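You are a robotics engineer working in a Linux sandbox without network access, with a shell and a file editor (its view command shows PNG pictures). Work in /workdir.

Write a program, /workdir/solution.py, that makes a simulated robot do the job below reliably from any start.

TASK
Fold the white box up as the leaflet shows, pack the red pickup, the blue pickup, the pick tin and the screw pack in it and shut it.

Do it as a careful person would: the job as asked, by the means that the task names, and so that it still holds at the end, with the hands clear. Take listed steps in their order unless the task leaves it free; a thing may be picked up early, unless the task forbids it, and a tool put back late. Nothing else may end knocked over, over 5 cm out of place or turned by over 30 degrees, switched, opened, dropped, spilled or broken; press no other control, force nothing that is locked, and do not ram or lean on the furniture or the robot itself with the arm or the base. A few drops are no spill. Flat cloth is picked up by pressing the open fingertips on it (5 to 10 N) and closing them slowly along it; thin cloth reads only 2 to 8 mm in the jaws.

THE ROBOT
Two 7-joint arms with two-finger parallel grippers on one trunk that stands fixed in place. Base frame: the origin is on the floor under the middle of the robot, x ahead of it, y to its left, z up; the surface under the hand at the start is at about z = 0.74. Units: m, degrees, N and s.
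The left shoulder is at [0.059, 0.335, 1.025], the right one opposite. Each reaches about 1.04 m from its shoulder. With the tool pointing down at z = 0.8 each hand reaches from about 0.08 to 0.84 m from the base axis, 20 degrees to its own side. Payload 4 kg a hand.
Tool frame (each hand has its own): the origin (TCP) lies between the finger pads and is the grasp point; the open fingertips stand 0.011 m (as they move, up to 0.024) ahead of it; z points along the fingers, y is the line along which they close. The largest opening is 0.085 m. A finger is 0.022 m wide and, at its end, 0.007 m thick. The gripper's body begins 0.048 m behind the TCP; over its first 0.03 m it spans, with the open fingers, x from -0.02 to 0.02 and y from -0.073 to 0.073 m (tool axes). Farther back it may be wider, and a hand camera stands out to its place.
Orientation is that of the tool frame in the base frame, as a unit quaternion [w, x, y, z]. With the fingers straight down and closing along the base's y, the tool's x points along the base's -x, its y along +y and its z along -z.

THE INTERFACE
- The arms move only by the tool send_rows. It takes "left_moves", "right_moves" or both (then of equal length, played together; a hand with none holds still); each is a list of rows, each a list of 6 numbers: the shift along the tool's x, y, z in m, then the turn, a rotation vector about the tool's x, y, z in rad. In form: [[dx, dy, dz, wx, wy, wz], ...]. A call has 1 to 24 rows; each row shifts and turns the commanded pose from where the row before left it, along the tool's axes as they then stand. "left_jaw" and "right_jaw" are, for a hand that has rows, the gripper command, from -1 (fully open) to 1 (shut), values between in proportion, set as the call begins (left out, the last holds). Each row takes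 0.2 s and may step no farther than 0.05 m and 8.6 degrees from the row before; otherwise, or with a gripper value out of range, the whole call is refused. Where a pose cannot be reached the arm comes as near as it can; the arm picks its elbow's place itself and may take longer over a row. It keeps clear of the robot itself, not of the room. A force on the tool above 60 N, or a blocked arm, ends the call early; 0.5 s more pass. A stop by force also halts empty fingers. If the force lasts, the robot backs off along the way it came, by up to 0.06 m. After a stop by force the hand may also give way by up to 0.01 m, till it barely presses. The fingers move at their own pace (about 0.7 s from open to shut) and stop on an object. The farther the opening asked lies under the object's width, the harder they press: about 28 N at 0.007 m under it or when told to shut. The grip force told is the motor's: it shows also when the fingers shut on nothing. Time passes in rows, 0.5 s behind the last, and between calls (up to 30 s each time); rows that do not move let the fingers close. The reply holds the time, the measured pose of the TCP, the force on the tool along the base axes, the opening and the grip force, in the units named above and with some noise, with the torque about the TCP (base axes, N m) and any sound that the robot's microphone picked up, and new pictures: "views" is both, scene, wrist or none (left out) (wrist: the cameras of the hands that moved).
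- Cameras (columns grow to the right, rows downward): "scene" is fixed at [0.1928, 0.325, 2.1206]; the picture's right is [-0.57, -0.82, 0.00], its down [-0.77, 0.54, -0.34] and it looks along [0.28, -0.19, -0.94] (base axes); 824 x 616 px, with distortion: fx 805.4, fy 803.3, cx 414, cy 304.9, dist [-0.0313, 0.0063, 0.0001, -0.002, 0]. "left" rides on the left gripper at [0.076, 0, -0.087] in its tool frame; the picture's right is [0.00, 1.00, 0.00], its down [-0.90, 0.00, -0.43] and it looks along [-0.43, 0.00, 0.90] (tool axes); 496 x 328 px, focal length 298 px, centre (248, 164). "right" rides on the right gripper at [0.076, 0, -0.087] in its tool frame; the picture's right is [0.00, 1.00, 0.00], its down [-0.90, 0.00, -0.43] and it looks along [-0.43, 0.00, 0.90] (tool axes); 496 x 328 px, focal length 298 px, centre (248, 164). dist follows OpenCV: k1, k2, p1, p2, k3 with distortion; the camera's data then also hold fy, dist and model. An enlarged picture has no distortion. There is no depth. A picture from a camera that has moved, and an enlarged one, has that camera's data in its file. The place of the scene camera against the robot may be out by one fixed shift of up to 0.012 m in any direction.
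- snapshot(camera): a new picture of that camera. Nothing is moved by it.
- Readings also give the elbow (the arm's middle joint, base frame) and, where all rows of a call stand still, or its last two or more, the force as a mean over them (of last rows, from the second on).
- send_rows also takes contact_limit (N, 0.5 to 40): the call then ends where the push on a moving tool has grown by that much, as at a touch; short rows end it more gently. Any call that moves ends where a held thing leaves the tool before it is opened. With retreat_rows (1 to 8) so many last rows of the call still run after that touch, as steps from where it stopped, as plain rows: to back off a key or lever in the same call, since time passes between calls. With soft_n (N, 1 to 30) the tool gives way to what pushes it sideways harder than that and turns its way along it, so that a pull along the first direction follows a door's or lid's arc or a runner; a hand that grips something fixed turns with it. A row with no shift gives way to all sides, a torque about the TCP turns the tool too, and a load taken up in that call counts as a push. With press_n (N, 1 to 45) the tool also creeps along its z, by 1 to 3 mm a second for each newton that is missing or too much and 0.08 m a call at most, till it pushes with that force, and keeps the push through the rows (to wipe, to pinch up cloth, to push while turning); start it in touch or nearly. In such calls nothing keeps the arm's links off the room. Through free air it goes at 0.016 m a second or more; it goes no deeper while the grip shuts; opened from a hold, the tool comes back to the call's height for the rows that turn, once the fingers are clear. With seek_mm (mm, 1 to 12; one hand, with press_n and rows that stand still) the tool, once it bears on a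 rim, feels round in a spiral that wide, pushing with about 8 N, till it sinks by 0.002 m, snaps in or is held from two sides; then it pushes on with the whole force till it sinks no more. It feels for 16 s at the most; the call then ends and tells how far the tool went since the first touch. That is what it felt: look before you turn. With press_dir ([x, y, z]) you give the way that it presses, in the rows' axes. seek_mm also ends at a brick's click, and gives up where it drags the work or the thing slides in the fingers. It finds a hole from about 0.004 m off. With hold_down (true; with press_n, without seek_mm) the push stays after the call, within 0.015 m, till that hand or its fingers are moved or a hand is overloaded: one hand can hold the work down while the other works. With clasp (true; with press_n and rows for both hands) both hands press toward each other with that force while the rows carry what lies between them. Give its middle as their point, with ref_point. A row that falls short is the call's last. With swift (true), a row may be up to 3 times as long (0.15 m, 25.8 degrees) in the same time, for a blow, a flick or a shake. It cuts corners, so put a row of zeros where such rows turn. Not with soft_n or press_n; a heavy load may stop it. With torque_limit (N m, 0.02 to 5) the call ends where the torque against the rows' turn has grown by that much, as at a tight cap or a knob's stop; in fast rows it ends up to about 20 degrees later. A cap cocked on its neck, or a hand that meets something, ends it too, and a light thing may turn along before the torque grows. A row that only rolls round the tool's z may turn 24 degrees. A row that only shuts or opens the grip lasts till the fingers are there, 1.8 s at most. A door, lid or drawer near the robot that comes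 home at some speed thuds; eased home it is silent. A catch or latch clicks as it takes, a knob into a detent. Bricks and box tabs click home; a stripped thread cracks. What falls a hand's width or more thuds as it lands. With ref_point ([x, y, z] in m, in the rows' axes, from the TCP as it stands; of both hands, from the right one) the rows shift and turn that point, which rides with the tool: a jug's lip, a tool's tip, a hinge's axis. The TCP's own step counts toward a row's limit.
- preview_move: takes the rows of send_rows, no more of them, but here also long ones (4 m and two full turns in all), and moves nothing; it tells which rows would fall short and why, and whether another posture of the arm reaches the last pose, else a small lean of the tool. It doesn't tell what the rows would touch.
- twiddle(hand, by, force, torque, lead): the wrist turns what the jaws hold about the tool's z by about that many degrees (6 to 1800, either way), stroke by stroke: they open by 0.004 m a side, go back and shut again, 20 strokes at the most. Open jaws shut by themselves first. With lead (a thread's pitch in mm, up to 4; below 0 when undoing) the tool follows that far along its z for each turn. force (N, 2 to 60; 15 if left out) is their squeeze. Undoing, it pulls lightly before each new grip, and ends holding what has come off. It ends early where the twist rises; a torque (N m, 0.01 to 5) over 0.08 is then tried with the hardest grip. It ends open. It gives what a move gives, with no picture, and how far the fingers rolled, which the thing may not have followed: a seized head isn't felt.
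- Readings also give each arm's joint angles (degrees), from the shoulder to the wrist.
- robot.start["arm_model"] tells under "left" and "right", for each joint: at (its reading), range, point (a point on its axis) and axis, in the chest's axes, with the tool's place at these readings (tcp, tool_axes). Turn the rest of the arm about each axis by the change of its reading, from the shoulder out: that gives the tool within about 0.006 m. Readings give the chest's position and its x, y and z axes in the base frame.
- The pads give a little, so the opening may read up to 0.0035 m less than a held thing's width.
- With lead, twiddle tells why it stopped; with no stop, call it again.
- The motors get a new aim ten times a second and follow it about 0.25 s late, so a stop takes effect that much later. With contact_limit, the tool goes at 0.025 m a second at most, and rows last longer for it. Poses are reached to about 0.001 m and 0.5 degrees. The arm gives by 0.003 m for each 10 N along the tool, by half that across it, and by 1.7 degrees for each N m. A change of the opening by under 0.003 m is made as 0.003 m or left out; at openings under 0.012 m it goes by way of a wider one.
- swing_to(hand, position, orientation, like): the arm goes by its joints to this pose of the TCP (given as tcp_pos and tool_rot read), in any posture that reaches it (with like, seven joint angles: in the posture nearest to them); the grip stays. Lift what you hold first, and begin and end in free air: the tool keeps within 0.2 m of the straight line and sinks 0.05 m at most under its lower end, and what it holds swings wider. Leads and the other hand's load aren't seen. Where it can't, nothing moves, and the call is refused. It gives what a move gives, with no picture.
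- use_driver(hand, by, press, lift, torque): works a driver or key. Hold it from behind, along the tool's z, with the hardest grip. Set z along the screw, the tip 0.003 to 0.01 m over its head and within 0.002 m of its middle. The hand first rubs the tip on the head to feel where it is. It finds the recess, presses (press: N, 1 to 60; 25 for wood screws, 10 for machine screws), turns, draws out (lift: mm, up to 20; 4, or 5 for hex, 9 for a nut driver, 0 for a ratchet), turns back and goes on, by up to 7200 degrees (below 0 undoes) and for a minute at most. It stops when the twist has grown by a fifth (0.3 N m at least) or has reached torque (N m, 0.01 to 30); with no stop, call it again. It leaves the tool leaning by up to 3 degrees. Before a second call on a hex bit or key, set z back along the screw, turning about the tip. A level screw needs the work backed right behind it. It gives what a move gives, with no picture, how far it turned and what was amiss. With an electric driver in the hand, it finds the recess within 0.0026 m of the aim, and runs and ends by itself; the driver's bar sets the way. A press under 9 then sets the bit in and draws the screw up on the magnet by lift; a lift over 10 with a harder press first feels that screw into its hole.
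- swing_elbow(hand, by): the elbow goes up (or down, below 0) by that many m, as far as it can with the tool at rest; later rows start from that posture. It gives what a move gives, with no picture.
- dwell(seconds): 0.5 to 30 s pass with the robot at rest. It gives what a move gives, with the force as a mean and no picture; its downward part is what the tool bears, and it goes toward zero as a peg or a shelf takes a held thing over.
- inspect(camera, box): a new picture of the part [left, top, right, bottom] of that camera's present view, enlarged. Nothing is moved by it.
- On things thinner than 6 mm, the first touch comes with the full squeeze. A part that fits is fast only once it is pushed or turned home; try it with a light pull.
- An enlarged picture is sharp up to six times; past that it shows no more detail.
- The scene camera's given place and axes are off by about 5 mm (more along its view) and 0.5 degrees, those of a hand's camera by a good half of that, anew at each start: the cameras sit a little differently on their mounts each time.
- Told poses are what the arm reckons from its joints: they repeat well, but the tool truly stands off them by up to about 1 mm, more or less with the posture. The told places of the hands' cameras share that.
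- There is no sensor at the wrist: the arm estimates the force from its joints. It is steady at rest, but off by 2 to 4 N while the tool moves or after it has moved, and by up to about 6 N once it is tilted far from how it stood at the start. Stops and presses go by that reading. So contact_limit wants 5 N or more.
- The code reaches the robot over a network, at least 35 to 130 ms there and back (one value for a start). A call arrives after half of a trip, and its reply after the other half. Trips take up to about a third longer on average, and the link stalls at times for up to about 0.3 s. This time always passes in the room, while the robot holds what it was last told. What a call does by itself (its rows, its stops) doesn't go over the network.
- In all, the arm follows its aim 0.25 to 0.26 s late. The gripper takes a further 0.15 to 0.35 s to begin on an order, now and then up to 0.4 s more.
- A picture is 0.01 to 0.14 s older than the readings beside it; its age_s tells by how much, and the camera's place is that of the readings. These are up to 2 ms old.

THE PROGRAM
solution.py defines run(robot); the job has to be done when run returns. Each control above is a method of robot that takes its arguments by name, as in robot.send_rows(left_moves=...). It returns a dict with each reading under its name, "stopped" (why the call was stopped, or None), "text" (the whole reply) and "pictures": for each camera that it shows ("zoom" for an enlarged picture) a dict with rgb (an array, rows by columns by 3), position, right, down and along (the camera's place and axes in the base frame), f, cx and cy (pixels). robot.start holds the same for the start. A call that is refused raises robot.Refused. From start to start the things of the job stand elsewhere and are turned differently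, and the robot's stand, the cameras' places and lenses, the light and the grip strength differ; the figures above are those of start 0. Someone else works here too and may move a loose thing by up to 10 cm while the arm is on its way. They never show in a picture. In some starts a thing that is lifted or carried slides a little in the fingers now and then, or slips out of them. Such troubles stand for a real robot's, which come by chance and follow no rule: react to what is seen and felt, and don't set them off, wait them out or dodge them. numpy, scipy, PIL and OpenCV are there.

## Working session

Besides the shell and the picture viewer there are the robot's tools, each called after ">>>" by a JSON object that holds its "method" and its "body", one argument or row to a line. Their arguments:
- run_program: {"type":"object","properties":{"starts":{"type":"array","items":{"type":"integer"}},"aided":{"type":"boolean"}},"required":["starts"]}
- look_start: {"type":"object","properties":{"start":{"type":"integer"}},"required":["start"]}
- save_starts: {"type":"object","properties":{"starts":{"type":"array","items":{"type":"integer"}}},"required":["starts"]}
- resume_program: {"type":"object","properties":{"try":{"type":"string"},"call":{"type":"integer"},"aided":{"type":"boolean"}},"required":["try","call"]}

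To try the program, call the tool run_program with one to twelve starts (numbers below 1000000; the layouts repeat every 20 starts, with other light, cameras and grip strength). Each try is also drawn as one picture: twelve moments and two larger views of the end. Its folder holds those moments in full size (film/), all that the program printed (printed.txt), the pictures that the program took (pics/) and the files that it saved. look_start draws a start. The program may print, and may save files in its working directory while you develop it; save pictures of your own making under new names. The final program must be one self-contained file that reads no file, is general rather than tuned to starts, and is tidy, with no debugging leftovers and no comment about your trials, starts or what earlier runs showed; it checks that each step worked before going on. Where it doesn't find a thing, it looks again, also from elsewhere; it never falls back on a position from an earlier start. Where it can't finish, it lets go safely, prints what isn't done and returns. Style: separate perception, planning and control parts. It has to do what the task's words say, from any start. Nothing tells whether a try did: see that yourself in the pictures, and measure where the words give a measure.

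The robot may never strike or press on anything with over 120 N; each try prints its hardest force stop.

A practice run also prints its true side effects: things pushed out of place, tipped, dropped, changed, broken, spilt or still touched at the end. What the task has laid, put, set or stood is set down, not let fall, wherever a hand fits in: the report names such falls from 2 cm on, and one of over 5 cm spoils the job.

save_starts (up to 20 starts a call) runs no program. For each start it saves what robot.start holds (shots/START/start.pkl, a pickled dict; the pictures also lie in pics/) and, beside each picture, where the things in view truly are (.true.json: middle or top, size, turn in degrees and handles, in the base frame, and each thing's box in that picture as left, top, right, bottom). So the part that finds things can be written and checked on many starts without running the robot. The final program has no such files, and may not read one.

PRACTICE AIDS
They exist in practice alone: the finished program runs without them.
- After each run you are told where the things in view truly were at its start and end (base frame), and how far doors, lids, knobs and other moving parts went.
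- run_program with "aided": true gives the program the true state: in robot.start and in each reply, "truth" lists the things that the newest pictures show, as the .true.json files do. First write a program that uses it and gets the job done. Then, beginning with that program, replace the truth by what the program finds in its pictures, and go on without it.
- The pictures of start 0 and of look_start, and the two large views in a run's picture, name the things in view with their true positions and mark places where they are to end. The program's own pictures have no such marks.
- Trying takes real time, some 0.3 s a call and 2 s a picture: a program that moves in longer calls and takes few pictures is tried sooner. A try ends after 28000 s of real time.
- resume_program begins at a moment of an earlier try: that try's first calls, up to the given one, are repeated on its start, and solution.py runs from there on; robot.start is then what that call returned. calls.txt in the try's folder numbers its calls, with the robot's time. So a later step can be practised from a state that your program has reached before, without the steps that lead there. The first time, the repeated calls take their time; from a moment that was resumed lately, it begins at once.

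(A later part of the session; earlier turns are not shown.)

>>> {"method": "run_program", "body": {
  "starts": [92,93,94,95,96,97,98,99,100,101]
}}

```text
start 92: the program ran to its end; ended at 779 s after 371 calls; force stops 0; side effects: none; picture: runs/104_start92/film.png
truly, at the start (base frame, m): white box middle [0.481, 0.086, 0.741], turned -6.0 degrees; red pickup middle [0.384, -0.197, 0.75], turned 43.0 degrees; white box inside top [0.481, 0.087, 0.743], turned -6.0 degrees; blue pickup middle [0.476, -0.189, 0.75], turned -79.0 degrees; pick tin middle [0.603, -0.109, 0.749], turned 129.0 degrees; screw pack middle [0.591, -0.265, 0.749], turned 178.0 degrees; white box left side middle [0.371, 0.097, 0.741], turned to 0.0 degrees (shut 90.0, open 0.0); white box back wall middle [0.491, 0.186, 0.741], turned to -0.0 degrees (shut 90.0, open 0.0); cream dome knob middle [0.46, -0.325, 0.749], turned 90.0 degrees; white box left back ear middle [0.381, 0.197, 0.741], turned to 0.0 degrees (shut 90.0, open 0.0); cream dome knob middle [0.53, -0.325, 0.749], turned 90.0 degrees; control pot middle [0.439, -0.391, 0.756], turned -82.0 degrees; white box front wall middle [0.47, -0.014, 0.741], turned to -0.0 degrees (shut 90.0, open 0.0); control pot middle [0.509, -0.388, 0.756], turned -102.0 degrees; white box left front ear middle [0.36, -0.005, 0.741], turned to -0.0 degrees (shut 90.0, open 0.0); white box right side middle [0.591, 0.074, 0.741], turned to 0.0 degrees (shut 90.0, open 0.0)
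truly, at the end (base frame, m): white box middle [0.476, 0.08, 0.741], turned 0.0 degrees; red pickup middle [0.446, 0.11, 0.753], turned 179.0 degrees; white box inside top [0.476, 0.081, 0.743], turned 0.0 degrees; blue pickup middle [0.443, 0.052, 0.753], turned 0.0 degrees; pick tin middle [0.522, 0.113, 0.752], turned -172.0 degrees; screw pack middle [0.524, 0.051, 0.752], turned -90.0 degrees; white box wall top middle [0.476, 0.006, 0.79], turned to 80.0 degrees (shut 90.0, open 0.0); white box front wall middle [0.476, 0.003, 0.766], turned to 89.5 degrees (shut 90.0, open 0.0); white box lid flap middle [0.476, 0.014, 0.772], turned to 87.9 degrees (shut 90.0, open 0.0); white box inner wall middle [0.476, 0.01, 0.767], turned to 99.0 degrees (shut 90.0, open 0.0); white box lid middle [0.476, 0.087, 0.791], turned to 91.6 degrees (shut 90.0, open 0.0); white box left lid wing middle [0.393, 0.084, 0.773], turned to 87.7 degrees (shut 90.0, open 0.0); white box right lid wing middle [0.559, 0.083, 0.773], turned to 87.6 degrees (shut 90.0, open 0.0); white box left side middle [0.389, 0.08, 0.766], turned to 89.3 degrees (shut 90.0, open 0.0); white box right side middle [0.563, 0.079, 0.766], turned to 89.1 degrees (shut 90.0, open 0.0); cream dome knob middle [0.46, -0.325, 0.749], turned 90.0 degrees
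truly, parts that move: white box left side turns from 90 (shut) to 0 (open) degrees: 0 at the start, 0 to 137.6 on the way, 89.3 at the end; white box back wall turns from 90 (shut) to 0 (open) degrees: -0 at the start, -1.3 to 90.2 on the way, 87.3 at the end; white box left back ear turns from 90 (shut) to 0 (open) degrees: 0 at the start, -6.5 to 145.8 on the way, 89.4 at the end; white box front wall turns from 90 (shut) to 0 (open) degrees: -0 at the start, -0 to 90.6 on the way, 89.5 at the end; white box left front ear turns from 90 (shut) to 0 (open) degrees: -0 at the start, -6.5 to 134.9 on the way, 89.6 at the end; white box right side turns from 90 (shut) to 0 (open) degrees: 0 at the start, 0 to 136.9 on the way, 89.1 at the end; white box left lid wing turns from 90 (shut) to 0 (open) degrees: 0 at the start, -0.1 to 103.5 on the way, 87.7 at the end; white box lid turns from 90 (shut) to 0 (open) degrees: 0 at the start, -0.8 to 91.6 on the way, 91.6 at the end
The box is folded, packed and shut.

start 93: the program ran to its end; ended at 1367 s after 681 calls; force stops 0; side effects: none; picture: runs/104_start93/film.png
truly, at the start (base frame, m): white box middle [0.521, 0.29, 0.742], turned 28.0 degrees; red pickup middle [0.391, -0.134, 0.75], turned 72.0 degrees; white box inside top [0.52, 0.292, 0.743], turned 28.0 degrees; blue pickup middle [0.369, 0.051, 0.75], turned 69.0 degrees; pick tin middle [0.541, 0.041, 0.749], turned -62.0 degrees; screw pack middle [0.498, -0.083, 0.749], turned -134.0 degrees; cream dome knob middle [0.53, -0.175, 0.749], turned 90.0 degrees; cream dome knob middle [0.46, -0.175, 0.749], turned 90.0 degrees; control pot middle [0.509, -0.238, 0.756], turned -102.0 degrees; cream dome knob middle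 [0.6, -0.175, 0.749], turned 90.0 degrees; control pot middle [0.579, -0.24, 0.756], turned -85.0 degrees; control pot middle [0.439, -0.241, 0.756], turned -82.0 degrees; jack socket middle [0.645, -0.24, 0.755], turned -96.0 degrees; white box left side middle [0.423, 0.238, 0.742], turned to -0.0 degrees (shut 90.0, open 0.0); white box front wall middle [0.568, 0.201, 0.742], turned to -0.0 degrees (shut 90.0, open 0.0); white box back wall middle [0.473, 0.379, 0.741], turned to 0.0 degrees (shut 90.0, open 0.0)
truly, at the end (base frame, m): white box middle [0.516, 0.134, 0.741], turned 0.0 degrees; red pickup middle [0.488, 0.163, 0.753], turned -180.0 degrees; white box inside top [0.516, 0.136, 0.743], turned 0.0 degrees; blue pickup middle [0.483, 0.109, 0.753], turned 179.0 degrees; pick tin middle [0.564, 0.168, 0.752], turned -4.0 degrees; screw pack middle [0.564, 0.106, 0.752], turned -91.0 degrees; white box wall top middle [0.516, 0.061, 0.79], turned to 81.1 degrees (shut 90.0, open 0.0); white box front wall middle [0.516, 0.057, 0.766], turned to 89.5 degrees (shut 90.0, open 0.0); white box inner wall middle [0.516, 0.064, 0.767], turned to 97.9 degrees (shut 90.0, open 0.0); white box lid flap middle [0.516, 0.069, 0.769], turned to 86.9 degrees (shut 90.0, open 0.0); white box lid middle [0.516, 0.141, 0.789], turned to 92.8 degrees (shut 90.0, open 0.0); cream dome knob middle [0.46, -0.175, 0.749], turned 90.0 degrees; white box left lid wing middle [0.433, 0.138, 0.771], turned to 87.8 degrees (shut 90.0, open 0.0); white box right lid wing middle [0.599, 0.138, 0.771], turned to 87.7 degrees (shut 90.0, open 0.0); white box left side middle [0.429, 0.134, 0.766], turned to 89.7 degrees (shut 90.0, open 0.0); white box right side middle [0.603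, 0.134, 0.766], turned to 89.2 degrees (shut 90.0, open 0.0)
truly, parts that move: white box left side turns from 90 (shut) to 0 (open) degrees: -0 at the start, -0 to 136.9 on the way, 89.7 at the end; white box front wall turns from 90 (shut) to 0 (open) degrees: -0 at the start, -0 to 90.5 on the way, 89.5 at the end; white box back wall turns from 90 (shut) to 0 (open) degrees: 0 at the start, -1.5 to 90.5 on the way, 87.4 at the end; white box left back ear turns from 90 (shut) to 0 (open) degrees: 0 at the start, -4.9 to 147 on the way, 89.4 at the end; white box left front ear turns from 90 (shut) to 0 (open) degrees: -0 at the start, -4.9 to 132.6 on the way, 89.6 at the end; white box left lid wing turns from 90 (shut) to 0 (open) degrees: 0 at the start, 0 to 103.7 on the way, 87.8 at the end; white box lid turns from 90 (shut) to 0 (open) degrees: 0 at the start, -0.7 to 92.8 on the way, 92.8 at the end; white box right back ear turns from 90 (shut) to 0 (open) degrees: 0 at the start, -5.9 to 145.3 on the way, 89.7 at the end
The box is folded, packed and shut.

start 94: the program ran to its end; ended at 1053 s after 539 calls; force stops 0; side effects: none; picture: runs/104_start94/film.png
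truly, at the start (base frame, m): white box middle [0.545, 0.192, 0.741], turned 16.0 degrees; red pickup middle [0.448, -0.111, 0.75], turned 149.0 degrees; white box inside top [0.544, 0.194, 0.743], turned 16.0 degrees; blue pickup middle [0.622, -0.151, 0.75], turned 48.0 degrees; pick tin middle [0.65, -0.031, 0.749], turned -100.0 degrees; screw pack middle [0.759, -0.114, 0.749], turned -97.0 degrees; cream dome knob middle [0.51, -0.225, 0.749], turned 90.0 degrees; cream dome knob middle [0.58, -0.225, 0.749], turned 90.0 degrees; control pot middle [0.489, -0.291, 0.756], turned -82.0 degrees; control pot middle [0.559, -0.288, 0.756], turned -102.0 degrees; cream dome knob middle [0.65, -0.225, 0.749], turned 90.0 degrees; control pot middle [0.629, -0.29, 0.756], turned -85.0 degrees; jack socket middle [0.695, -0.29, 0.755], turned -96.0 degrees; white box back wall middle [0.518, 0.289, 0.741], turned to -0.0 degrees (shut 90.0, open 0.0); white box left back ear middle [0.411, 0.259, 0.741], turned to 0.0 degrees (shut 90.0, open 0.0); white box inner wall middle [0.586, 0.043, 0.741], turned to 0.0 degrees (shut 90.0, open 0.0)
truly, at the end (base frame, m): white box middle [0.475, 0.118, 0.741], turned -1.0 degrees; red pickup middle [0.446, 0.15, 0.753], turned 180.0 degrees; white box inside top [0.475, 0.12, 0.743], turned -1.0 degrees; blue pickup middle [0.444, 0.094, 0.753], turned -2.0 degrees; pick tin middle [0.521, 0.153, 0.752], turned -41.0 degrees; screw pack middle [0.523, 0.09, 0.752], turned -91.0 degrees; white box wall top middle [0.474, 0.045, 0.79], turned to 79.6 degrees (shut 90.0, open 0.0); white box front wall middle [0.474, 0.042, 0.766], turned to 89.5 degrees (shut 90.0, open 0.0); white box inner wall middle [0.474, 0.049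, 0.767], turned to 99.4 degrees (shut 90.0, open 0.0); white box lid flap middle [0.474, 0.053, 0.77], turned to 87.0 degrees (shut 90.0, open 0.0); white box lid middle [0.475, 0.125, 0.789], turned to 92.6 degrees (shut 90.0, open 0.0); cream dome knob middle [0.51, -0.225, 0.749], turned 90.0 degrees; white box left lid wing middle [0.392, 0.123, 0.771], turned to 87.8 degrees (shut 90.0, open 0.0); white box right lid wing middle [0.558, 0.121, 0.771], turned to 87.6 degrees (shut 90.0, open 0.0); white box left side middle [0.388, 0.119, 0.766], turned to 89.9 degrees (shut 90.0, open 0.0); white box right side middle [0.562, 0.117, 0.766], turned to 89.2 degrees (shut 90.0, open 0.0)
truly, parts that move: white box back wall turns from 90 (shut) to 0 (open) degrees: -0 at the start, -1.5 to 90.4 on the way, 87.4 at the end; white box left back ear turns from 90 (shut) to 0 (open) degrees: 0 at the start, -2.9 to 148 on the way, 89.4 at the end; white box inner wall turns from 90 (shut) to 0 (open) degrees: 0 at the start, 0 to 110.4 on the way, 99.4 at the end; white box left front ear turns from 90 (shut) to 0 (open) degrees: -0 at the start, -2.9 to 132.9 on the way, 89.6 at the end; white box wall top turns from 90 (shut) to 0 (open) degrees: -0 at the start, -0 to 91.8 on the way, 79.6 at the end; white box left side turns from 90 (shut) to 0 (open) degrees: 0 at the start, 0 to 135.9 on the way, 89.9 at the end; white box left lid wing turns from 90 (shut) to 0 (open) degrees: 0 at the start, 0 to 103.7 on the way, 87.8 at the end; white box lid turns from 90 (shut) to 0 (open) degrees: 0 at the start, -0.6 to 92.6 on the way, 92.6 at the end
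The box is folded, packed and shut.

start 95: the program ran to its end; ended at 881 s after 440 calls; force stops 0; side effects: none; picture: runs/104_start95/film.png
truly, at the start (base frame, m): white box middle [0.509, 0.164, 0.741], turned 20.0 degrees; red pickup middle [0.753, -0.117, 0.75], turned 92.0 degrees; white box inside top [0.508, 0.166, 0.743], turned 20.0 degrees; blue pickup middle [0.561, -0.058, 0.75], turned 159.0 degrees; pick tin middle [0.666, -0.041, 0.749], turned -124.0 degrees; screw pack middle [0.486, -0.172, 0.749], turned -156.0 degrees; white box back wall middle [0.475, 0.259, 0.741], turned to -0.0 degrees (shut 90.0, open 0.0); white box right side middle [0.613, 0.202, 0.741], turned to 0.0 degrees (shut 90.0, open 0.0); white box front wall middle [0.543, 0.07, 0.741], turned to -0.0 degrees (shut 90.0, open 0.0); white box left side middle [0.404, 0.127, 0.741], turned to 0.0 degrees (shut 90.0, open 0.0); white box right back ear middle [0.579, 0.296, 0.741], turned to 0.0 degrees (shut 90.0, open 0.0); cream dome knob middle [0.51, -0.225, 0.749], turned 90.0 degrees; white box wall top middle [0.552, 0.044, 0.741], turned to -0.0 degrees (shut 90.0, open 0.0); white box left back ear middle [0.371, 0.222, 0.741], turned to 0.0 degrees (shut 90.0, open 0.0); cream dome knob middle [0.58, -0.225, 0.749], turned 90.0 degrees; white box right front ear middle [0.647, 0.105, 0.741], turned to -0.0 degrees (shut 90.0, open 0.0)
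truly, at the end (base frame, m): white box middle [0.471, 0.121, 0.741], turned 0.0 degrees; red pickup middle [0.438, 0.15, 0.753], turned -179.0 degrees; white box inside top [0.472, 0.123, 0.743], turned 0.0 degrees; blue pickup middle [0.439, 0.093, 0.753], turned 180.0 degrees; pick tin middle [0.517, 0.153, 0.752], turned -57.0 degrees; screw pack middle [0.521, 0.092, 0.752], turned -90.0 degrees; white box wall top middle [0.471, 0.048, 0.79], turned to 80.2 degrees (shut 90.0, open 0.0); white box front wall middle [0.471, 0.045, 0.766], turned to 89.5 degrees (shut 90.0, open 0.0); white box inner wall middle [0.471, 0.052, 0.767], turned to 98.8 degrees (shut 90.0, open 0.0); white box lid flap middle [0.471, 0.056, 0.77], turned to 86.9 degrees (shut 90.0, open 0.0); white box lid middle [0.472, 0.129, 0.789], turned to 92.7 degrees (shut 90.0, open 0.0); cream dome knob middle [0.51, -0.225, 0.749], turned 90.0 degrees; white box right lid wing middle [0.554, 0.125, 0.771], turned to 87.7 degrees (shut 90.0, open 0.0); white box left lid wing middle [0.389, 0.126, 0.771], turned to 87.8 degrees (shut 90.0, open 0.0); white box right side middle [0.558, 0.121, 0.766], turned to 89.2 degrees (shut 90.0, open 0.0); white box left side middle [0.385, 0.122, 0.766], turned to 89.9 degrees (shut 90.0, open 0.0)
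truly, parts that move: white box back wall turns from 90 (shut) to 0 (open) degrees: -0 at the start, -1.5 to 89.8 on the way, 87.4 at the end; white box right side turns from 90 (shut) to 0 (open) degrees: 0 at the start, 0 to 137.5 on the way, 89.2 at the end; white box front wall turns from 90 (shut) to 0 (open) degrees: -0 at the start, -0 to 90.5 on the way, 89.5 at the end; white box left side turns from 90 (shut) to 0 (open) degrees: 0 at the start, 0 to 136.8 on the way, 89.9 at the end; white box right back ear turns from 90 (shut) to 0 (open) degrees: 0 at the start, -6.2 to 145.9 on the way, 89.7 at the end; white box wall top turns from 90 (shut) to 0 (open) degrees: -0 at the start, -0 to 96.6 on the way, 80.2 at the end; white box left back ear turns from 90 (shut) to 0 (open) degrees: 0 at the start, -4.8 to 149.4 on the way, 89.4 at the end; white box right front ear turns from 90 (shut) to 0 (open) degrees: -0 at the start, -6.2 to 133.3 on the way, 89.6 at the end
The box is folded, packed and shut.

start 96: the program ran to its end; ended at 794 s after 377 calls; force stops 0; side effects: none; picture: runs/104_start96/film.png
truly, at the start (base frame, m): white box middle [0.452, 0.087, 0.741], turned -7.0 degrees; red pickup middle [0.404, -0.241, 0.75], turned 117.0 degrees; white box inside top [0.453, 0.089, 0.743], turned -7.0 degrees; blue pickup middle [0.626, -0.144, 0.75], turned 111.0 degrees; pick tin middle [0.508, -0.267, 0.749], turned 6.0 degrees; screw pack middle [0.676, -0.25, 0.749], turned 130.0 degrees; cream dome knob middle [0.46, -0.375, 0.749], turned 90.0 degrees; cream dome knob middle [0.53, -0.375, 0.749], turned 90.0 degrees; control pot middle [0.439, -0.441, 0.756], turned -82.0 degrees; control pot middle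 [0.509, -0.438, 0.756], turned -102.0 degrees; cream dome knob middle [0.6, -0.375, 0.749], turned 90.0 degrees; white box front wall middle [0.441, -0.013, 0.741], turned to -0.0 degrees (shut 90.0, open 0.0); control pot middle [0.579, -0.44, 0.756], turned -85.0 degrees; white box right side middle [0.562, 0.074, 0.741], turned to 0.0 degrees (shut 90.0, open 0.0); white box back wall middle [0.464, 0.187, 0.741], turned to -0.0 degrees (shut 90.0, open 0.0); white box left side middle [0.343, 0.1, 0.741], turned to 0.0 degrees (shut 90.0, open 0.0)
truly, at the end (base frame, m): white box middle [0.469, 0.056, 0.741], turned -1.0 degrees; red pickup middle [0.44, 0.087, 0.753], turned 179.0 degrees; white box inside top [0.469, 0.057, 0.743], turned -1.0 degrees; blue pickup middle [0.437, 0.03, 0.753], turned 179.0 degrees; pick tin middle [0.516, 0.089, 0.752], turned 65.0 degrees; screw pack middle [0.518, 0.028, 0.752], turned 89.0 degrees; white box wall top middle [0.468, -0.018, 0.79], turned to 79.0 degrees (shut 90.0, open 0.0); white box front wall middle [0.468, -0.021, 0.766], turned to 89.5 degrees (shut 90.0, open 0.0); white box lid flap middle [0.468, -0.01, 0.771], turned to 87.5 degrees (shut 90.0, open 0.0); white box inner wall middle [0.468, -0.014, 0.767], turned to 100.0 degrees (shut 90.0, open 0.0); white box lid middle [0.469, 0.063, 0.79], turned to 92.0 degrees (shut 90.0, open 0.0); white box left lid wing middle [0.386, 0.061, 0.772], turned to 87.8 degrees (shut 90.0, open 0.0); white box right lid wing middle [0.552, 0.058, 0.772], turned to 87.6 degrees (shut 90.0, open 0.0); white box left side middle [0.383, 0.057, 0.766], turned to 89.9 degrees (shut 90.0, open 0.0); white box right side middle [0.556, 0.054, 0.766], turned to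 89.1 degrees (shut 90.0, open 0.0); white box back wall middle [0.47, 0.133, 0.766], turned to 87.3 degrees (shut 90.0, open 0.0)
truly, parts that move: white box front wall turns from 90 (shut) to 0 (open) degrees: -0 at the start, -0 to 90.6 on the way, 89.5 at the end; white box right side turns from 90 (shut) to 0 (open) degrees: 0 at the start, 0 to 136.6 on the way, 89.1 at the end; white box back wall turns from 90 (shut) to 0 (open) degrees: -0 at the start, -1.4 to 90.5 on the way, 87.3 at the end; white box left side turns from 90 (shut) to 0 (open) degrees: 0 at the start, 0 to 135.9 on the way, 89.9 at the end; white box left lid wing turns from 90 (shut) to 0 (open) degrees: 0 at the start, 0 to 103.5 on the way, 87.8 at the end; white box left back ear turns from 90 (shut) to 0 (open) degrees: 0 at the start, -2.9 to 144.9 on the way, 89.4 at the end; white box lid turns from 90 (shut) to 0 (open) degrees: 0 at the start, -0.7 to 92 on the way, 92 at the end; white box inner wall turns from 90 (shut) to 0 (open) degrees: 0 at the start, 0 to 117.1 on the way, 100 at the end
The box is folded, packed and shut.

start 97: the program ran to its end; ended at 1023 s after 515 calls; force stops 0; side effects: none; picture: runs/104_start97/film.png
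truly, at the start (base frame, m): white box middle [0.511, 0.097, 0.741], turned 23.0 degrees; red pickup middle [0.434, -0.125, 0.75], turned -154.0 degrees; white box inside top [0.51, 0.099, 0.743], turned 23.0 degrees; blue pickup middle [0.685, -0.156, 0.75], turned -119.0 degrees; pick tin middle [0.595, -0.142, 0.749], turned -152.0 degrees; screw pack middle [0.511, -0.214, 0.749], turned -134.0 degrees; white box back wall middle [0.471, 0.19, 0.741], turned to -0.0 degrees (shut 90.0, open 0.0); cream dome knob middle [0.51, -0.275, 0.749], turned 90.0 degrees; white box left back ear middle [0.37, 0.146, 0.741], turned to 0.0 degrees (shut 90.0, open 0.0); white box left side middle [0.409, 0.054, 0.741], turned to 0.0 degrees (shut 90.0, open 0.0); cream dome knob middle [0.58, -0.275, 0.749], turned 90.0 degrees; control pot middle [0.489, -0.341, 0.756], turned -82.0 degrees; white box lid middle [0.434, 0.278, 0.741], turned to -0.0 degrees (shut 90.0, open 0.0); white box left lid wing middle [0.34, 0.241, 0.741], turned to 0.0 degrees (shut 90.0, open 0.0); control pot middle [0.559, -0.338, 0.756], turned -102.0 degrees; white box right back ear middle [0.573, 0.233, 0.741], turned to 0.0 degrees (shut 90.0, open 0.0)
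truly, at the end (base frame, m): white box middle [0.476, 0.12, 0.741], turned 1.0 degrees; red pickup middle [0.447, 0.151, 0.753], turned 1.0 degrees; white box inside top [0.476, 0.122, 0.743], turned 1.0 degrees; blue pickup middle [0.445, 0.095, 0.753], turned 0.0 degrees; pick tin middle [0.522, 0.155, 0.752], turned -92.0 degrees; screw pack middle [0.524, 0.094, 0.752], turned -90.0 degrees; white box wall top middle [0.477, 0.047, 0.79], turned to 79.5 degrees (shut 90.0, open 0.0); white box front wall middle [0.477, 0.043, 0.766], turned to 89.5 degrees (shut 90.0, open 0.0); white box inner wall middle [0.477, 0.051, 0.767], turned to 99.5 degrees (shut 90.0, open 0.0); white box lid flap middle [0.477, 0.055, 0.77], turned to 87.0 degrees (shut 90.0, open 0.0); white box lid middle [0.476, 0.127, 0.789], turned to 92.6 degrees (shut 90.0, open 0.0); white box left lid wing middle [0.393, 0.124, 0.771], turned to 87.8 degrees (shut 90.0, open 0.0); white box left side middle [0.389, 0.119, 0.766], turned to 89.9 degrees (shut 90.0, open 0.0); white box right lid wing middle [0.559, 0.125, 0.771], turned to 87.6 degrees (shut 90.0, open 0.0); white box right side middle [0.563, 0.121, 0.766], turned to 89.2 degrees (shut 90.0, open 0.0); cream dome knob middle [0.51, -0.275, 0.749], turned 90.0 degrees
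truly, parts that move: white box back wall turns from 90 (shut) to 0 (open) degrees: -0 at the start, -1.4 to 90.5 on the way, 87.4 at the end; white box left back ear turns from 90 (shut) to 0 (open) degrees: 0 at the start, -3 to 142.3 on the way, 89.4 at the end; white box left side turns from 90 (shut) to 0 (open) degrees: 0 at the start, 0 to 135.9 on the way, 89.9 at the end; white box lid turns from 90 (shut) to 0 (open) degrees: -0 at the start, -0.8 to 92.6 on the way, 92.6 at the end; white box left lid wing turns from 90 (shut) to 0 (open) degrees: 0 at the start, -0.2 to 103.7 on the way, 87.8 at the end; white box right back ear turns from 90 (shut) to 0 (open) degrees: 0 at the start, -2.6 to 144 on the way, 89.6 at the end; white box lid flap turns from 90 (shut) to 0 (open) degrees: 0 at the start, -0.3 to 107.3 on the way, 87 at the end; white box left front ear turns from 90 (shut) to 0 (open) degrees: -0 at the start, -3 to 135 on the way, 89.6 at the end
The box is folded, packed and shut.

start 98: the program ran to its end; ended at 255 s after 113 calls; force stops 0; side effects: none; picture: runs/104_start98/film.png
truly, at the start (base frame, m): white box middle [0.379, 0.129, 0.741], turned 3.0 degrees; red pickup middle [0.281, -0.121, 0.75], turned 131.0 degrees; white box inside top [0.379, 0.131, 0.743], turned 3.0 degrees; blue pickup middle [0.324, -0.251, 0.75], turned -91.0 degrees; pick tin middle [0.583, -0.21, 0.749], turned 43.0 degrees; screw pack middle [0.471, -0.182, 0.749], turned 174.0 degrees; box leaflet middle [0.622, 0.109, 0.873], turned -90.0 degrees; white box right side middle [0.49, 0.134, 0.741], turned to 0.0 degrees (shut 90.0, open 0.0); white box right front ear middle [0.494, 0.031, 0.741], turned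 to -0.0 degrees (shut 90.0, open 0.0); white box right back ear middle [0.485, 0.234, 0.741], turned to 0.0 degrees (shut 90.0, open 0.0); white box front wall middle [0.384, 0.028, 0.741], turned to -0.0 degrees (shut 90.0, open 0.0); white box wall top middle [0.385, 0.001, 0.741], turned to -0.0 degrees (shut 90.0, open 0.0); white box back wall middle [0.375, 0.23, 0.741], turned to -0.0 degrees (shut 90.0, open 0.0); white box inner wall middle [0.386, -0.026, 0.741], turned to 0.0 degrees (shut 90.0, open 0.0); white box right lid wing middle [0.471, 0.332, 0.741], turned to 0.0 degrees (shut 90.0, open 0.0); cream dome knob middle [0.43, -0.325, 0.749], turned 90.0 degrees
truly, at the end (base frame, m): white box middle [0.371, 0.123, 0.742], turned 1.0 degrees; red pickup middle [0.281, -0.121, 0.75], turned 131.0 degrees; white box inside top [0.371, 0.124, 0.743], turned 1.0 degrees; blue pickup middle [0.324, -0.251, 0.75], turned -91.0 degrees; pick tin middle [0.583, -0.21, 0.749], turned 43.0 degrees; white box left front ear middle [0.282, 0.018, 0.765], turned to -0.7 degrees (shut 90.0, open 0.0); white box left side middle [0.28, 0.121, 0.765], turned to 79.8 degrees (shut 90.0, open 0.0); white box front wall middle [0.373, 0.022, 0.742], turned to 0.0 degrees (shut 90.0, open 0.0); white box right side middle [0.482, 0.125, 0.742], turned to 0.0 degrees (shut 90.0, open 0.0); white box wall top middle [0.374, -0.005, 0.742], turned to 0.1 degrees (shut 90.0, open 0.0); box leaflet middle [0.624, 0.109, 0.873], turned -90.0 degrees; white box inner wall middle [0.374, -0.032, 0.742], turned to -0.0 degrees (shut 90.0, open 0.0); white box right back ear middle [0.479, 0.225, 0.742], turned to 0.0 degrees (shut 90.0, open 0.0); white box right front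 ear middle [0.484, 0.023, 0.742], turned to 0.0 degrees (shut 90.0, open 0.0); white box back wall middle [0.369, 0.223, 0.742], turned to 0.0 degrees (shut 90.0, open 0.0); white box left back ear middle [0.278, 0.221, 0.765], turned to -0.7 degrees (shut 90.0, open 0.0)
truly, parts that move: white box right side turns from 90 (shut) to 0 (open) degrees: 0 at the start, 0 to 0 on the way, 0 at the end; white box right front ear turns from 90 (shut) to 0 (open) degrees: -0 at the start, -0 to -0 on the way, 0 at the end; white box right back ear turns from 90 (shut) to 0 (open) degrees: 0 at the start, 0 to 0 on the way, 0 at the end; white box front wall turns from 90 (shut) to 0 (open) degrees: -0 at the start, -0 to -0 on the way, 0 at the end; white box wall top turns from 90 (shut) to 0 (open) degrees: -0 at the start, -0 to 0.1 on the way, 0.1 at the end; white box back wall turns from 90 (shut) to 0 (open) degrees: -0 at the start, -0 to -0 on the way, 0 at the end; white box inner wall turns from 90 (shut) to 0 (open) degrees: 0 at the start, 0 to 0 on the way, -0 at the end; white box right lid wing turns from 90 (shut) to 0 (open) degrees: 0 at the start, 0 to 0 on the way, 0 at the end
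Trouble while trying to fold the sides up: the hands would run into each other.
Trouble while trying to fold the sides up: the hands are in each other's way.
Trouble while trying to fold the sides up: the hands are in each other's way.
Stopped: the robot could not fold the sides up. Not done: fold the sides up; fold the front ears in; raise the front wall and lock the inner wall; fold the back ears in; raise the back wall and fold the wings and the tuck flap; pack the things; shut the lid

start 99: the program ran to its end; ended at 818 s after 389 calls; force stops 0; side effects: none; picture: runs/104_start99/film.png
truly, at the start (base frame, m): white box middle [0.453, 0.209, 0.741], turned 16.0 degrees; red pickup middle [0.325, -0.202, 0.75], turned 153.0 degrees; white box inside top [0.453, 0.21, 0.743], turned 16.0 degrees; blue pickup middle [0.71, -0.092, 0.75], turned -160.0 degrees; pick tin middle [0.464, -0.043, 0.749], turned 15.0 degrees; screw pack middle [0.483, -0.128, 0.749], turned -32.0 degrees; cream dome knob middle [0.55, -0.225, 0.749], turned 90.0 degrees; cream dome knob middle [0.48, -0.225, 0.749], turned 90.0 degrees; white box back wall middle [0.425, 0.305, 0.741], turned to -0.0 degrees (shut 90.0, open 0.0); white box right side middle [0.56, 0.239, 0.741], turned to 0.0 degrees (shut 90.0, open 0.0); white box right back ear middle [0.532, 0.336, 0.741], turned to 0.0 degrees (shut 90.0, open 0.0); cream dome knob middle [0.41, -0.225, 0.749], turned 90.0 degrees; control pot middle [0.529, -0.29, 0.756], turned -85.0 degrees; jack socket middle [0.595, -0.29, 0.755], turned -96.0 degrees; box leaflet middle [0.721, 0.229, 0.873], turned -85.0 degrees; control pot middle [0.459, -0.288, 0.756], turned -102.0 degrees
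truly, at the end (base frame, m): white box middle [0.443, 0.119, 0.741], turned -1.0 degrees; red pickup middle [0.412, 0.15, 0.753], turned 179.0 degrees; white box inside top [0.443, 0.121, 0.743], turned -1.0 degrees; blue pickup middle [0.411, 0.094, 0.753], turned -1.0 degrees; pick tin middle [0.49, 0.152, 0.752], turned 74.0 degrees; screw pack middle [0.491, 0.092, 0.752], turned -91.0 degrees; white box wall top middle [0.441, 0.046, 0.79], turned to 80.4 degrees (shut 90.0, open 0.0); white box front wall middle [0.441, 0.042, 0.766], turned to 89.5 degrees (shut 90.0, open 0.0); white box inner wall middle [0.441, 0.05, 0.767], turned to 98.6 degrees (shut 90.0, open 0.0); white box lid flap middle [0.442, 0.054, 0.77], turned to 87.0 degrees (shut 90.0, open 0.0); white box lid middle [0.443, 0.126, 0.79], turned to 92.6 degrees (shut 90.0, open 0.0); cream dome knob middle [0.41, -0.225, 0.749], turned 90.0 degrees; cream dome knob middle [0.48, -0.225, 0.749], turned 90.0 degrees; white box right lid wing middle [0.526, 0.122, 0.771], turned to 87.6 degrees (shut 90.0, open 0.0); white box left lid wing middle [0.36, 0.125, 0.771], turned to 87.8 degrees (shut 90.0, open 0.0); white box right side middle [0.53, 0.118, 0.766], turned to 89.2 degrees (shut 90.0, open 0.0)
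truly, parts that move: white box back wall turns from 90 (shut) to 0 (open) degrees: -0 at the start, -1.5 to 90.5 on the way, 87.4 at the end; white box right side turns from 90 (shut) to 0 (open) degrees: 0 at the start, 0 to 137.1 on the way, 89.2 at the end; white box right back ear turns from 90 (shut) to 0 (open) degrees: 0 at the start, -5.3 to 146.5 on the way, 89.6 at the end; white box inner wall turns from 90 (shut) to 0 (open) degrees: 0 at the start, 0 to 114.1 on the way, 98.6 at the end; white box wall top turns from 90 (shut) to 0 (open) degrees: -0 at the start, -0 to 92.4 on the way, 80.4 at the end; white box left side turns from 90 (shut) to 0 (open) degrees: 0 at the start, 0 to 137 on the way, 90 at the end; white box left back ear turns from 90 (shut) to 0 (open) degrees: 0 at the start, -5.2 to 146.8 on the way, 89.4 at the end; white box front wall turns from 90 (shut) to 0 (open) degrees: -0 at the start, -0 to 90.5 on the way, 89.5 at the end
The box is folded, packed and shut.

start 100: the program ran to its end; ended at 919 s after 446 calls; force stops 0; side effects: none; picture: runs/104_start100/film.png
truly, at the start (base frame, m): white box middle [0.558, 0.232, 0.741], turned -12.0 degrees; red pickup middle [0.457, -0.096, 0.75], turned -103.0 degrees; white box inside top [0.558, 0.233, 0.743], turned -12.0 degrees; blue pickup middle [0.612, -0.009, 0.75], turned -60.0 degrees; pick tin middle [0.552, -0.117, 0.749], turned 26.0 degrees; screw pack middle [0.803, -0.082, 0.749], turned -120.0 degrees; white box front wall middle [0.537, 0.133, 0.741], turned to -0.0 degrees (shut 90.0, open 0.0); white box left side middle [0.449, 0.255, 0.741], turned to 0.0 degrees (shut 90.0, open 0.0); white box left front ear middle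 [0.428, 0.154, 0.741], turned to -0.0 degrees (shut 90.0, open 0.0); white box wall top middle [0.531, 0.106, 0.741], turned to -0.0 degrees (shut 90.0, open 0.0); white box inner wall middle [0.525, 0.08, 0.741], turned to 0.0 degrees (shut 90.0, open 0.0); cream dome knob middle [0.51, -0.225, 0.749], turned 90.0 degrees; white box back wall middle [0.579, 0.33, 0.741], turned to -0.0 degrees (shut 90.0, open 0.0); white box right side middle [0.666, 0.209, 0.741], turned to 0.0 degrees (shut 90.0, open 0.0); white box right front ear middle [0.645, 0.109, 0.741], turned to -0.0 degrees (shut 90.0, open 0.0); white box left back ear middle [0.47, 0.353, 0.741], turned to 0.0 degrees (shut 90.0, open 0.0)
truly, at the end (base frame, m): white box middle [0.491, 0.118, 0.741], turned 0.0 degrees; red pickup middle [0.465, 0.147, 0.753], turned 0.0 degrees; white box inside top [0.491, 0.12, 0.743], turned 0.0 degrees; blue pickup middle [0.459, 0.093, 0.753], turned -1.0 degrees; pick tin middle [0.539, 0.152, 0.752], turned 84.0 degrees; screw pack middle [0.541, 0.09, 0.752], turned -90.0 degrees; white box wall top middle [0.491, 0.045, 0.79], turned to 79.4 degrees (shut 90.0, open 0.0); white box front wall middle [0.491, 0.041, 0.766], turned to 89.5 degrees (shut 90.0, open 0.0); white box inner wall middle [0.491, 0.048, 0.767], turned to 99.6 degrees (shut 90.0, open 0.0); white box lid flap middle [0.491, 0.053, 0.769], turned to 86.7 degrees (shut 90.0, open 0.0); white box lid middle [0.491, 0.125, 0.789], turned to 92.9 degrees (shut 90.0, open 0.0); white box right lid wing middle [0.574, 0.122, 0.771], turned to 87.7 degrees (shut 90.0, open 0.0); white box left lid wing middle [0.409, 0.123, 0.771], turned to 87.8 degrees (shut 90.0, open 0.0); white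 box right side middle [0.578, 0.118, 0.766], turned to 89.3 degrees (shut 90.0, open 0.0); white box left side middle [0.405, 0.118, 0.766], turned to 89.9 degrees (shut 90.0, open 0.0); cream dome knob middle [0.65, -0.225, 0.749], turned 90.0 degrees
truly, parts that move: white box front wall turns from 90 (shut) to 0 (open) degrees: -0 at the start, -0 to 91.5 on the way, 89.5 at the end; white box left side turns from 90 (shut) to 0 (open) degrees: 0 at the start, 0 to 136.2 on the way, 89.9 at the end; white box left front ear turns from 90 (shut) to 0 (open) degrees: -0 at the start, -3.6 to 130.9 on the way, 89.6 at the end; white box wall top turns from 90 (shut) to 0 (open) degrees: -0 at the start, -0 to 87 on the way, 79.4 at the end; white box inner wall turns from 90 (shut) to 0 (open) degrees: 0 at the start, 0 to 113.2 on the way, 99.6 at the end; white box back wall turns from 90 (shut) to 0 (open) degrees: -0 at the start, -1.4 to 90.4 on the way, 87.4 at the end; white box right side turns from 90 (shut) to 0 (open) degrees: 0 at the start, 0 to 136.2 on the way, 89.3 at the end; white box right front ear turns from 90 (shut) to 0 (open) degrees: -0 at the start, -3.6 to 134.5 on the way, 89.6 at the end
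The box is folded, packed and shut.

start 101: the program ran to its end; ended at 883 s after 439 calls; force stops 0; side effects: none; picture: runs/104_start101/film.png
truly, at the start (base frame, m): white box middle [0.449, 0.265, 0.741], turned 1.0 degrees; red pickup middle [0.398, -0.108, 0.75], turned 76.0 degrees; white box inside top [0.449, 0.267, 0.743], turned 1.0 degrees; blue pickup middle [0.392, 0.035, 0.75], turned 104.0 degrees; pick tin middle [0.692, -0.027, 0.749], turned 80.0 degrees; screw pack middle [0.517, -0.022, 0.749], turned 7.0 degrees; cream dome knob middle [0.53, -0.175, 0.749], turned 90.0 degrees; cream dome knob middle [0.46, -0.175, 0.749], turned 90.0 degrees; cream dome knob middle [0.6, -0.175, 0.749], turned 90.0 degrees; control pot middle [0.509, -0.238, 0.756], turned -102.0 degrees; control pot middle [0.579, -0.24, 0.756], turned -85.0 degrees; white box right side middle [0.56, 0.268, 0.741], turned to 0.0 degrees (shut 90.0, open 0.0); control pot middle [0.439, -0.241, 0.756], turned -82.0 degrees; white box right back ear middle [0.557, 0.368, 0.741], turned to 0.0 degrees (shut 90.0, open 0.0); jack socket middle [0.645, -0.24, 0.755], turned -96.0 degrees; white box back wall middle [0.446, 0.366, 0.741], turned to -0.0 degrees (shut 90.0, open 0.0)
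truly, at the end (base frame, m): white box middle [0.47, 0.119, 0.741], turned 0.0 degrees; red pickup middle [0.437, 0.147, 0.753], turned 180.0 degrees; white box inside top [0.47, 0.121, 0.743], turned 0.0 degrees; blue pickup middle [0.438, 0.091, 0.753], turned -180.0 degrees; pick tin middle [0.514, 0.151, 0.752], turned 145.0 degrees; screw pack middle [0.519, 0.09, 0.752], turned 90.0 degrees; white box wall top middle [0.47, 0.046, 0.79], turned to 78.6 degrees (shut 90.0, open 0.0); white box front wall middle [0.47, 0.042, 0.766], turned to 89.5 degrees (shut 90.0, open 0.0); white box inner wall middle [0.47, 0.049, 0.767], turned to 100.4 degrees (shut 90.0, open 0.0); white box lid flap middle [0.47, 0.054, 0.769], turned to 86.8 degrees (shut 90.0, open 0.0); cream dome knob middle [0.46, -0.175, 0.749], turned 90.0 degrees; white box lid middle [0.47, 0.126, 0.789], turned to 92.8 degrees (shut 90.0, open 0.0); white box left lid wing middle [0.387, 0.123, 0.771], turned to 87.8 degrees (shut 90.0, open 0.0); white box right lid wing middle [0.553, 0.123, 0.771], turned to 87.7 degrees (shut 90.0, open 0.0); white box left side middle [0.383, 0.119, 0.766], turned to 89.9 degrees (shut 90.0, open 0.0); white box right side middle [0.557, 0.119, 0.766], turned to 89.2 degrees (shut 90.0, open 0.0)
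truly, parts that move: white box right side turns from 90 (shut) to 0 (open) degrees: 0 at the start, 0 to 138.5 on the way, 89.2 at the end; white box right back ear turns from 90 (shut) to 0 (open) degrees: 0 at the start, -8.3 to 142.9 on the way, 89.7 at the end; white box back wall turns from 90 (shut) to 0 (open) degrees: -0 at the start, -1.4 to 90.5 on the way, 87.4 at the end; white box left side turns from 90 (shut) to 0 (open) degrees: 0 at the start, 0 to 136.7 on the way, 89.9 at the end; white box front wall turns from 90 (shut) to 0 (open) degrees: -0 at the start, -0 to 90.6 on the way, 89.5 at the end; white box left front ear turns from 90 (shut) to 0 (open) degrees: -0 at the start, -4.6 to 134.5 on the way, 89.6 at the end; white box wall top turns from 90 (shut) to 0 (open) degrees: -0 at the start, -0 to 80.3 on the way, 78.6 at the end; white box inner wall turns from 90 (shut) to 0 (open) degrees: 0 at the start, 0 to 122.2 on the way, 100.4 at the end
The box is folded, packed and shut.
```

View /workdir/runs/104_start98/film.png

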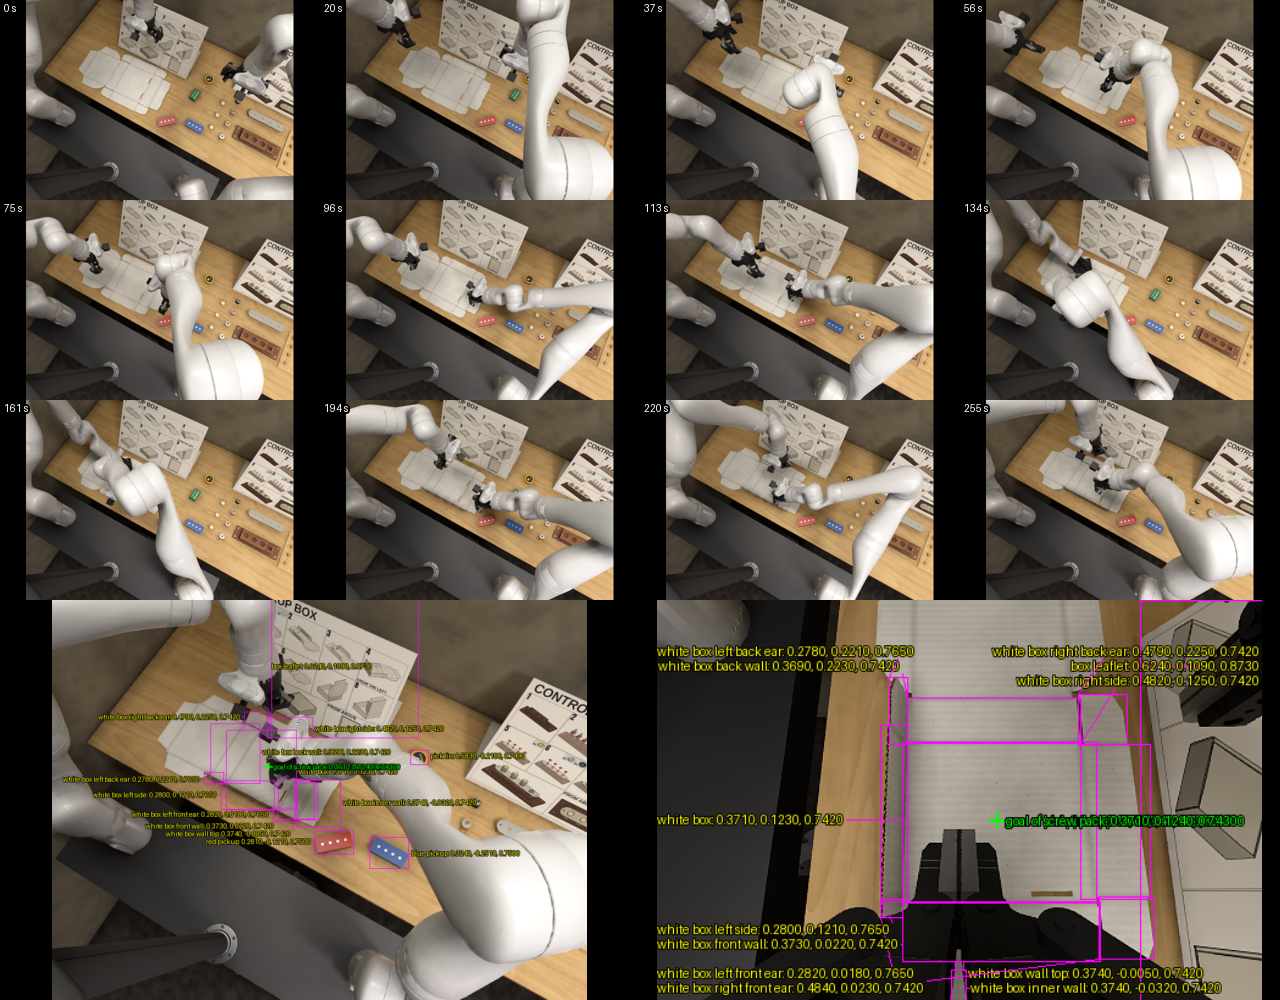

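```bash
cd /workdir && cp solution.py keep/solution_104.py && cp -r src keep/src_104; tail -42 runs/104_start98/calls.txt | tr '\n' ';'; ls runs/104_start98 runs/104_start98/film; ./ps 097 "fold_side|lift_side|PLAN|GAP" 170 | head -50
```

```text
72 148.0 s send_rows;73 150.2 s send_rows;74 152.8 s send_rows;75 155.8 s send_rows;76 161.3 s dwell;77 164.1 s send_rows;78 165.7 s send_rows;79 169.9 s send_rows;80 170.9 s send_rows;81 176.1 s swing_to;82 183.1 s swing_to;83 184.9 s send_rows;84 185.9 s dwell;85 186.0 s snapshot;86 190.3 s swing_to;87 193.9 s swing_to;88 197.5 s swing_to;89 200.8 s swing_to;90 202.7 s send_rows;91 205.1 s send_rows;92 207.1 s send_rows;93 208.4 s send_rows;94 210.0 s send_rows;95 211.2 s send_rows;96 212.0 s send_rows;97 214.7 s send_rows;98 220.1 s send_rows;99 221.1 s send_rows;100 223.3 s send_rows;101 226.1 s send_rows;102 231.5 s send_rows;103 232.7 s send_rows;104 234.9 s send_rows;105 237.6 s send_rows;106 243.0 s send_rows;107 244.0 s send_rows;108 246.2 s send_rows;109 249.2 s send_rows;110 250.4 s send_rows;111 252.4 s send_rows;112 253.6 s send_rows;113 255.3 s send_rows;runs/104_start98:
calls.txt
film
film.png
pics
printed.txt
solution.py

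runs/104_start98/film:
00_0s.png
01_20s.png
02_37s.png
03_56s.png
04_75s.png
05_96s.png
06_113s.png
07_134s.png
08_161s.png
09_194s.png
10_220s.png
11_255s.png
 PLAN choose_folding_site [354 129 0] [] from [379 129 2] front 204 wall 600
61 fold_side:1771 l [38 12 17] e[0 0 -0] F[-1 -3 2] w0 
62 fold_side:1771 r [-152 -0 7] e[-0 -0 -0] F[-2 -1 3] w0 
63 fold_side:1773 r [-152 -0 -0] e[-0 -1 0] F[-1 -1 2] w0 STOP row 7 (right hand): changed by as much as was asked; the commanded p
64 fold_side:1775 l [38 12 9] e[-0 0 8] F[-3 0 23] w0 
65 fold_side:1775 l [37 12 9] e[-0 0 12] F[-4 1 33] w0 
66 fold_side:1775 l [37 12 9] e[-0 0 13] F[-4 2 36] w0 
67 lift_side:1792 r [-145 -0 0] e[-11 -0 1] F[-16 -0 3] w0 | l [37 12 9] e[4 0 13] F[2 -1 34] w0 
68 lift_side:1796 r [-126 -0 25] e[-1 -1 -0] F[-1 -1 -0] w0 
69 lift_side:1798 r [-152 -0 1] e[-0 -1 0] F[0 -3 2] w0 | l [38 12 9] e[0 0 13] F[-4 2 36] w0 
70 lift_side:1792 r [-145 -0 -0] e[-14 -1 0] F[-20 -2 4] w0 | l [38 12 9] e[6 0 13] F[5 -1 33] w0 
71 lift_side:1796 r [-138 -0 24] e[-15 -1 2] F[-19 -2 5] w0 ns=30
72 lift_side:1798 r [-152 -0 2] e[-0 -1 1] F[-1 1 3] w0 | l [39 11 9] e[1 -0 13] F[-2 1 35] w0 ns=11
73 fold_side:1778 r [-134 -1 23] e[-8 -1 0] F[-11 -2 0] w0 ns=40
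74 fold_side:1779 r [-71 0 26] e[-3 0 4] F[-5 -2 8] w0 ns=137 nfe=-4 nbe=-4
76 fold_side:1782 r [-118 -0 70] e[-0 -0 0] F[-1 -0 1] w0 ns=80 nfe=-1 nbe=-1
77 fold_side:1783 l [37 12 42] e[-1 1 1] F[-0 -0 2] w0 
78 fold_side:1785 r [-35 -150 110] e[-0 -1 1] F[-1 1 -1] w0 
79 fold_side:1785 l [37 12 109] e[1 -0 -0] F[-1 -2 2] w0 
82 fold_side:1785 l [-21 39 237] e[-0 -0 0] F[1 0 2] w85 
 FIT 084_fold_side moved [0 -0 0] ns=80 fs=0 err [0 -0 -0] true ns=80
89 fold_side:1771 l [151 0 7] e[-0 0 -0] F[0 -2 1] w0 
90 fold_side:1771 r [-38 -24 17] e[-1 0 0] F[1 -2 -1] w0 
91 fold_side:1773 l [151 0 0] e[-0 0 0] F[-0 -2 1] w0 STOP row 7 (left hand): changed by as much as was asked; the commanded po
92 fold_side:1775 r [-38 -24 9] e[-1 0 8] F[1 -4 16] w0 
93 fold_side:1775 r [-38 -24 9] e[-1 0 17] F[0 -9 35] w0 
94 fold_side:1775 r [-38 -24 9] e[-1 0 18] F[0 -9 37] w0 
95 lift_side:1792 l [144 0 5] e[16 1 5] F[22 1 2] w0 | r [-38 -24 9] e[-8 0 18] F[-8 -10 37] w0 fs=5
96 lift_side:1796 l [134 1 29] e[15 1 9] F[19 3 10] w0 fs=37
97 lift_side:1798 l [150 -0 2] e[-0 -0 -0] F[-1 -0 1] w0 | r [-39 -24 9] e[-1 1 18] F[0 -8 35] w0 fs=16
98 fold_side:1778 l [131 0 24] e[5 0 1] F[6 0 2] w0 fs=46
99 fold_side:1779 l [71 -0 26] e[4 -0 4] F[3 2 8] w0 fs=136 ffe=-3 fbe=-3
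101 fold_side:1782 l [117 0 70] e[-0 0 1] F[2 -2 -1] w0 fs=80
102 fold_side:1783 r [-37 -25 36] e[0 -0 0] F[1 -1 -1] w0 
103 fold_side:1785 l [118 0 109] e[1 0 -0] F[1 -1 -1] w0 
108 fold_side:1785 l [-20 40 237] e[-0 0 0] F[0 -1 1] w85 
109 fold_side:1785 r [-35 -150 109] e[-1 0 -0] F[-0 -1 -1] w0 
 FIT 111_fold_side moved [-0 0 0] ns=80 fs=80 err [0 -0 -0] true ns=80 fs=80
```

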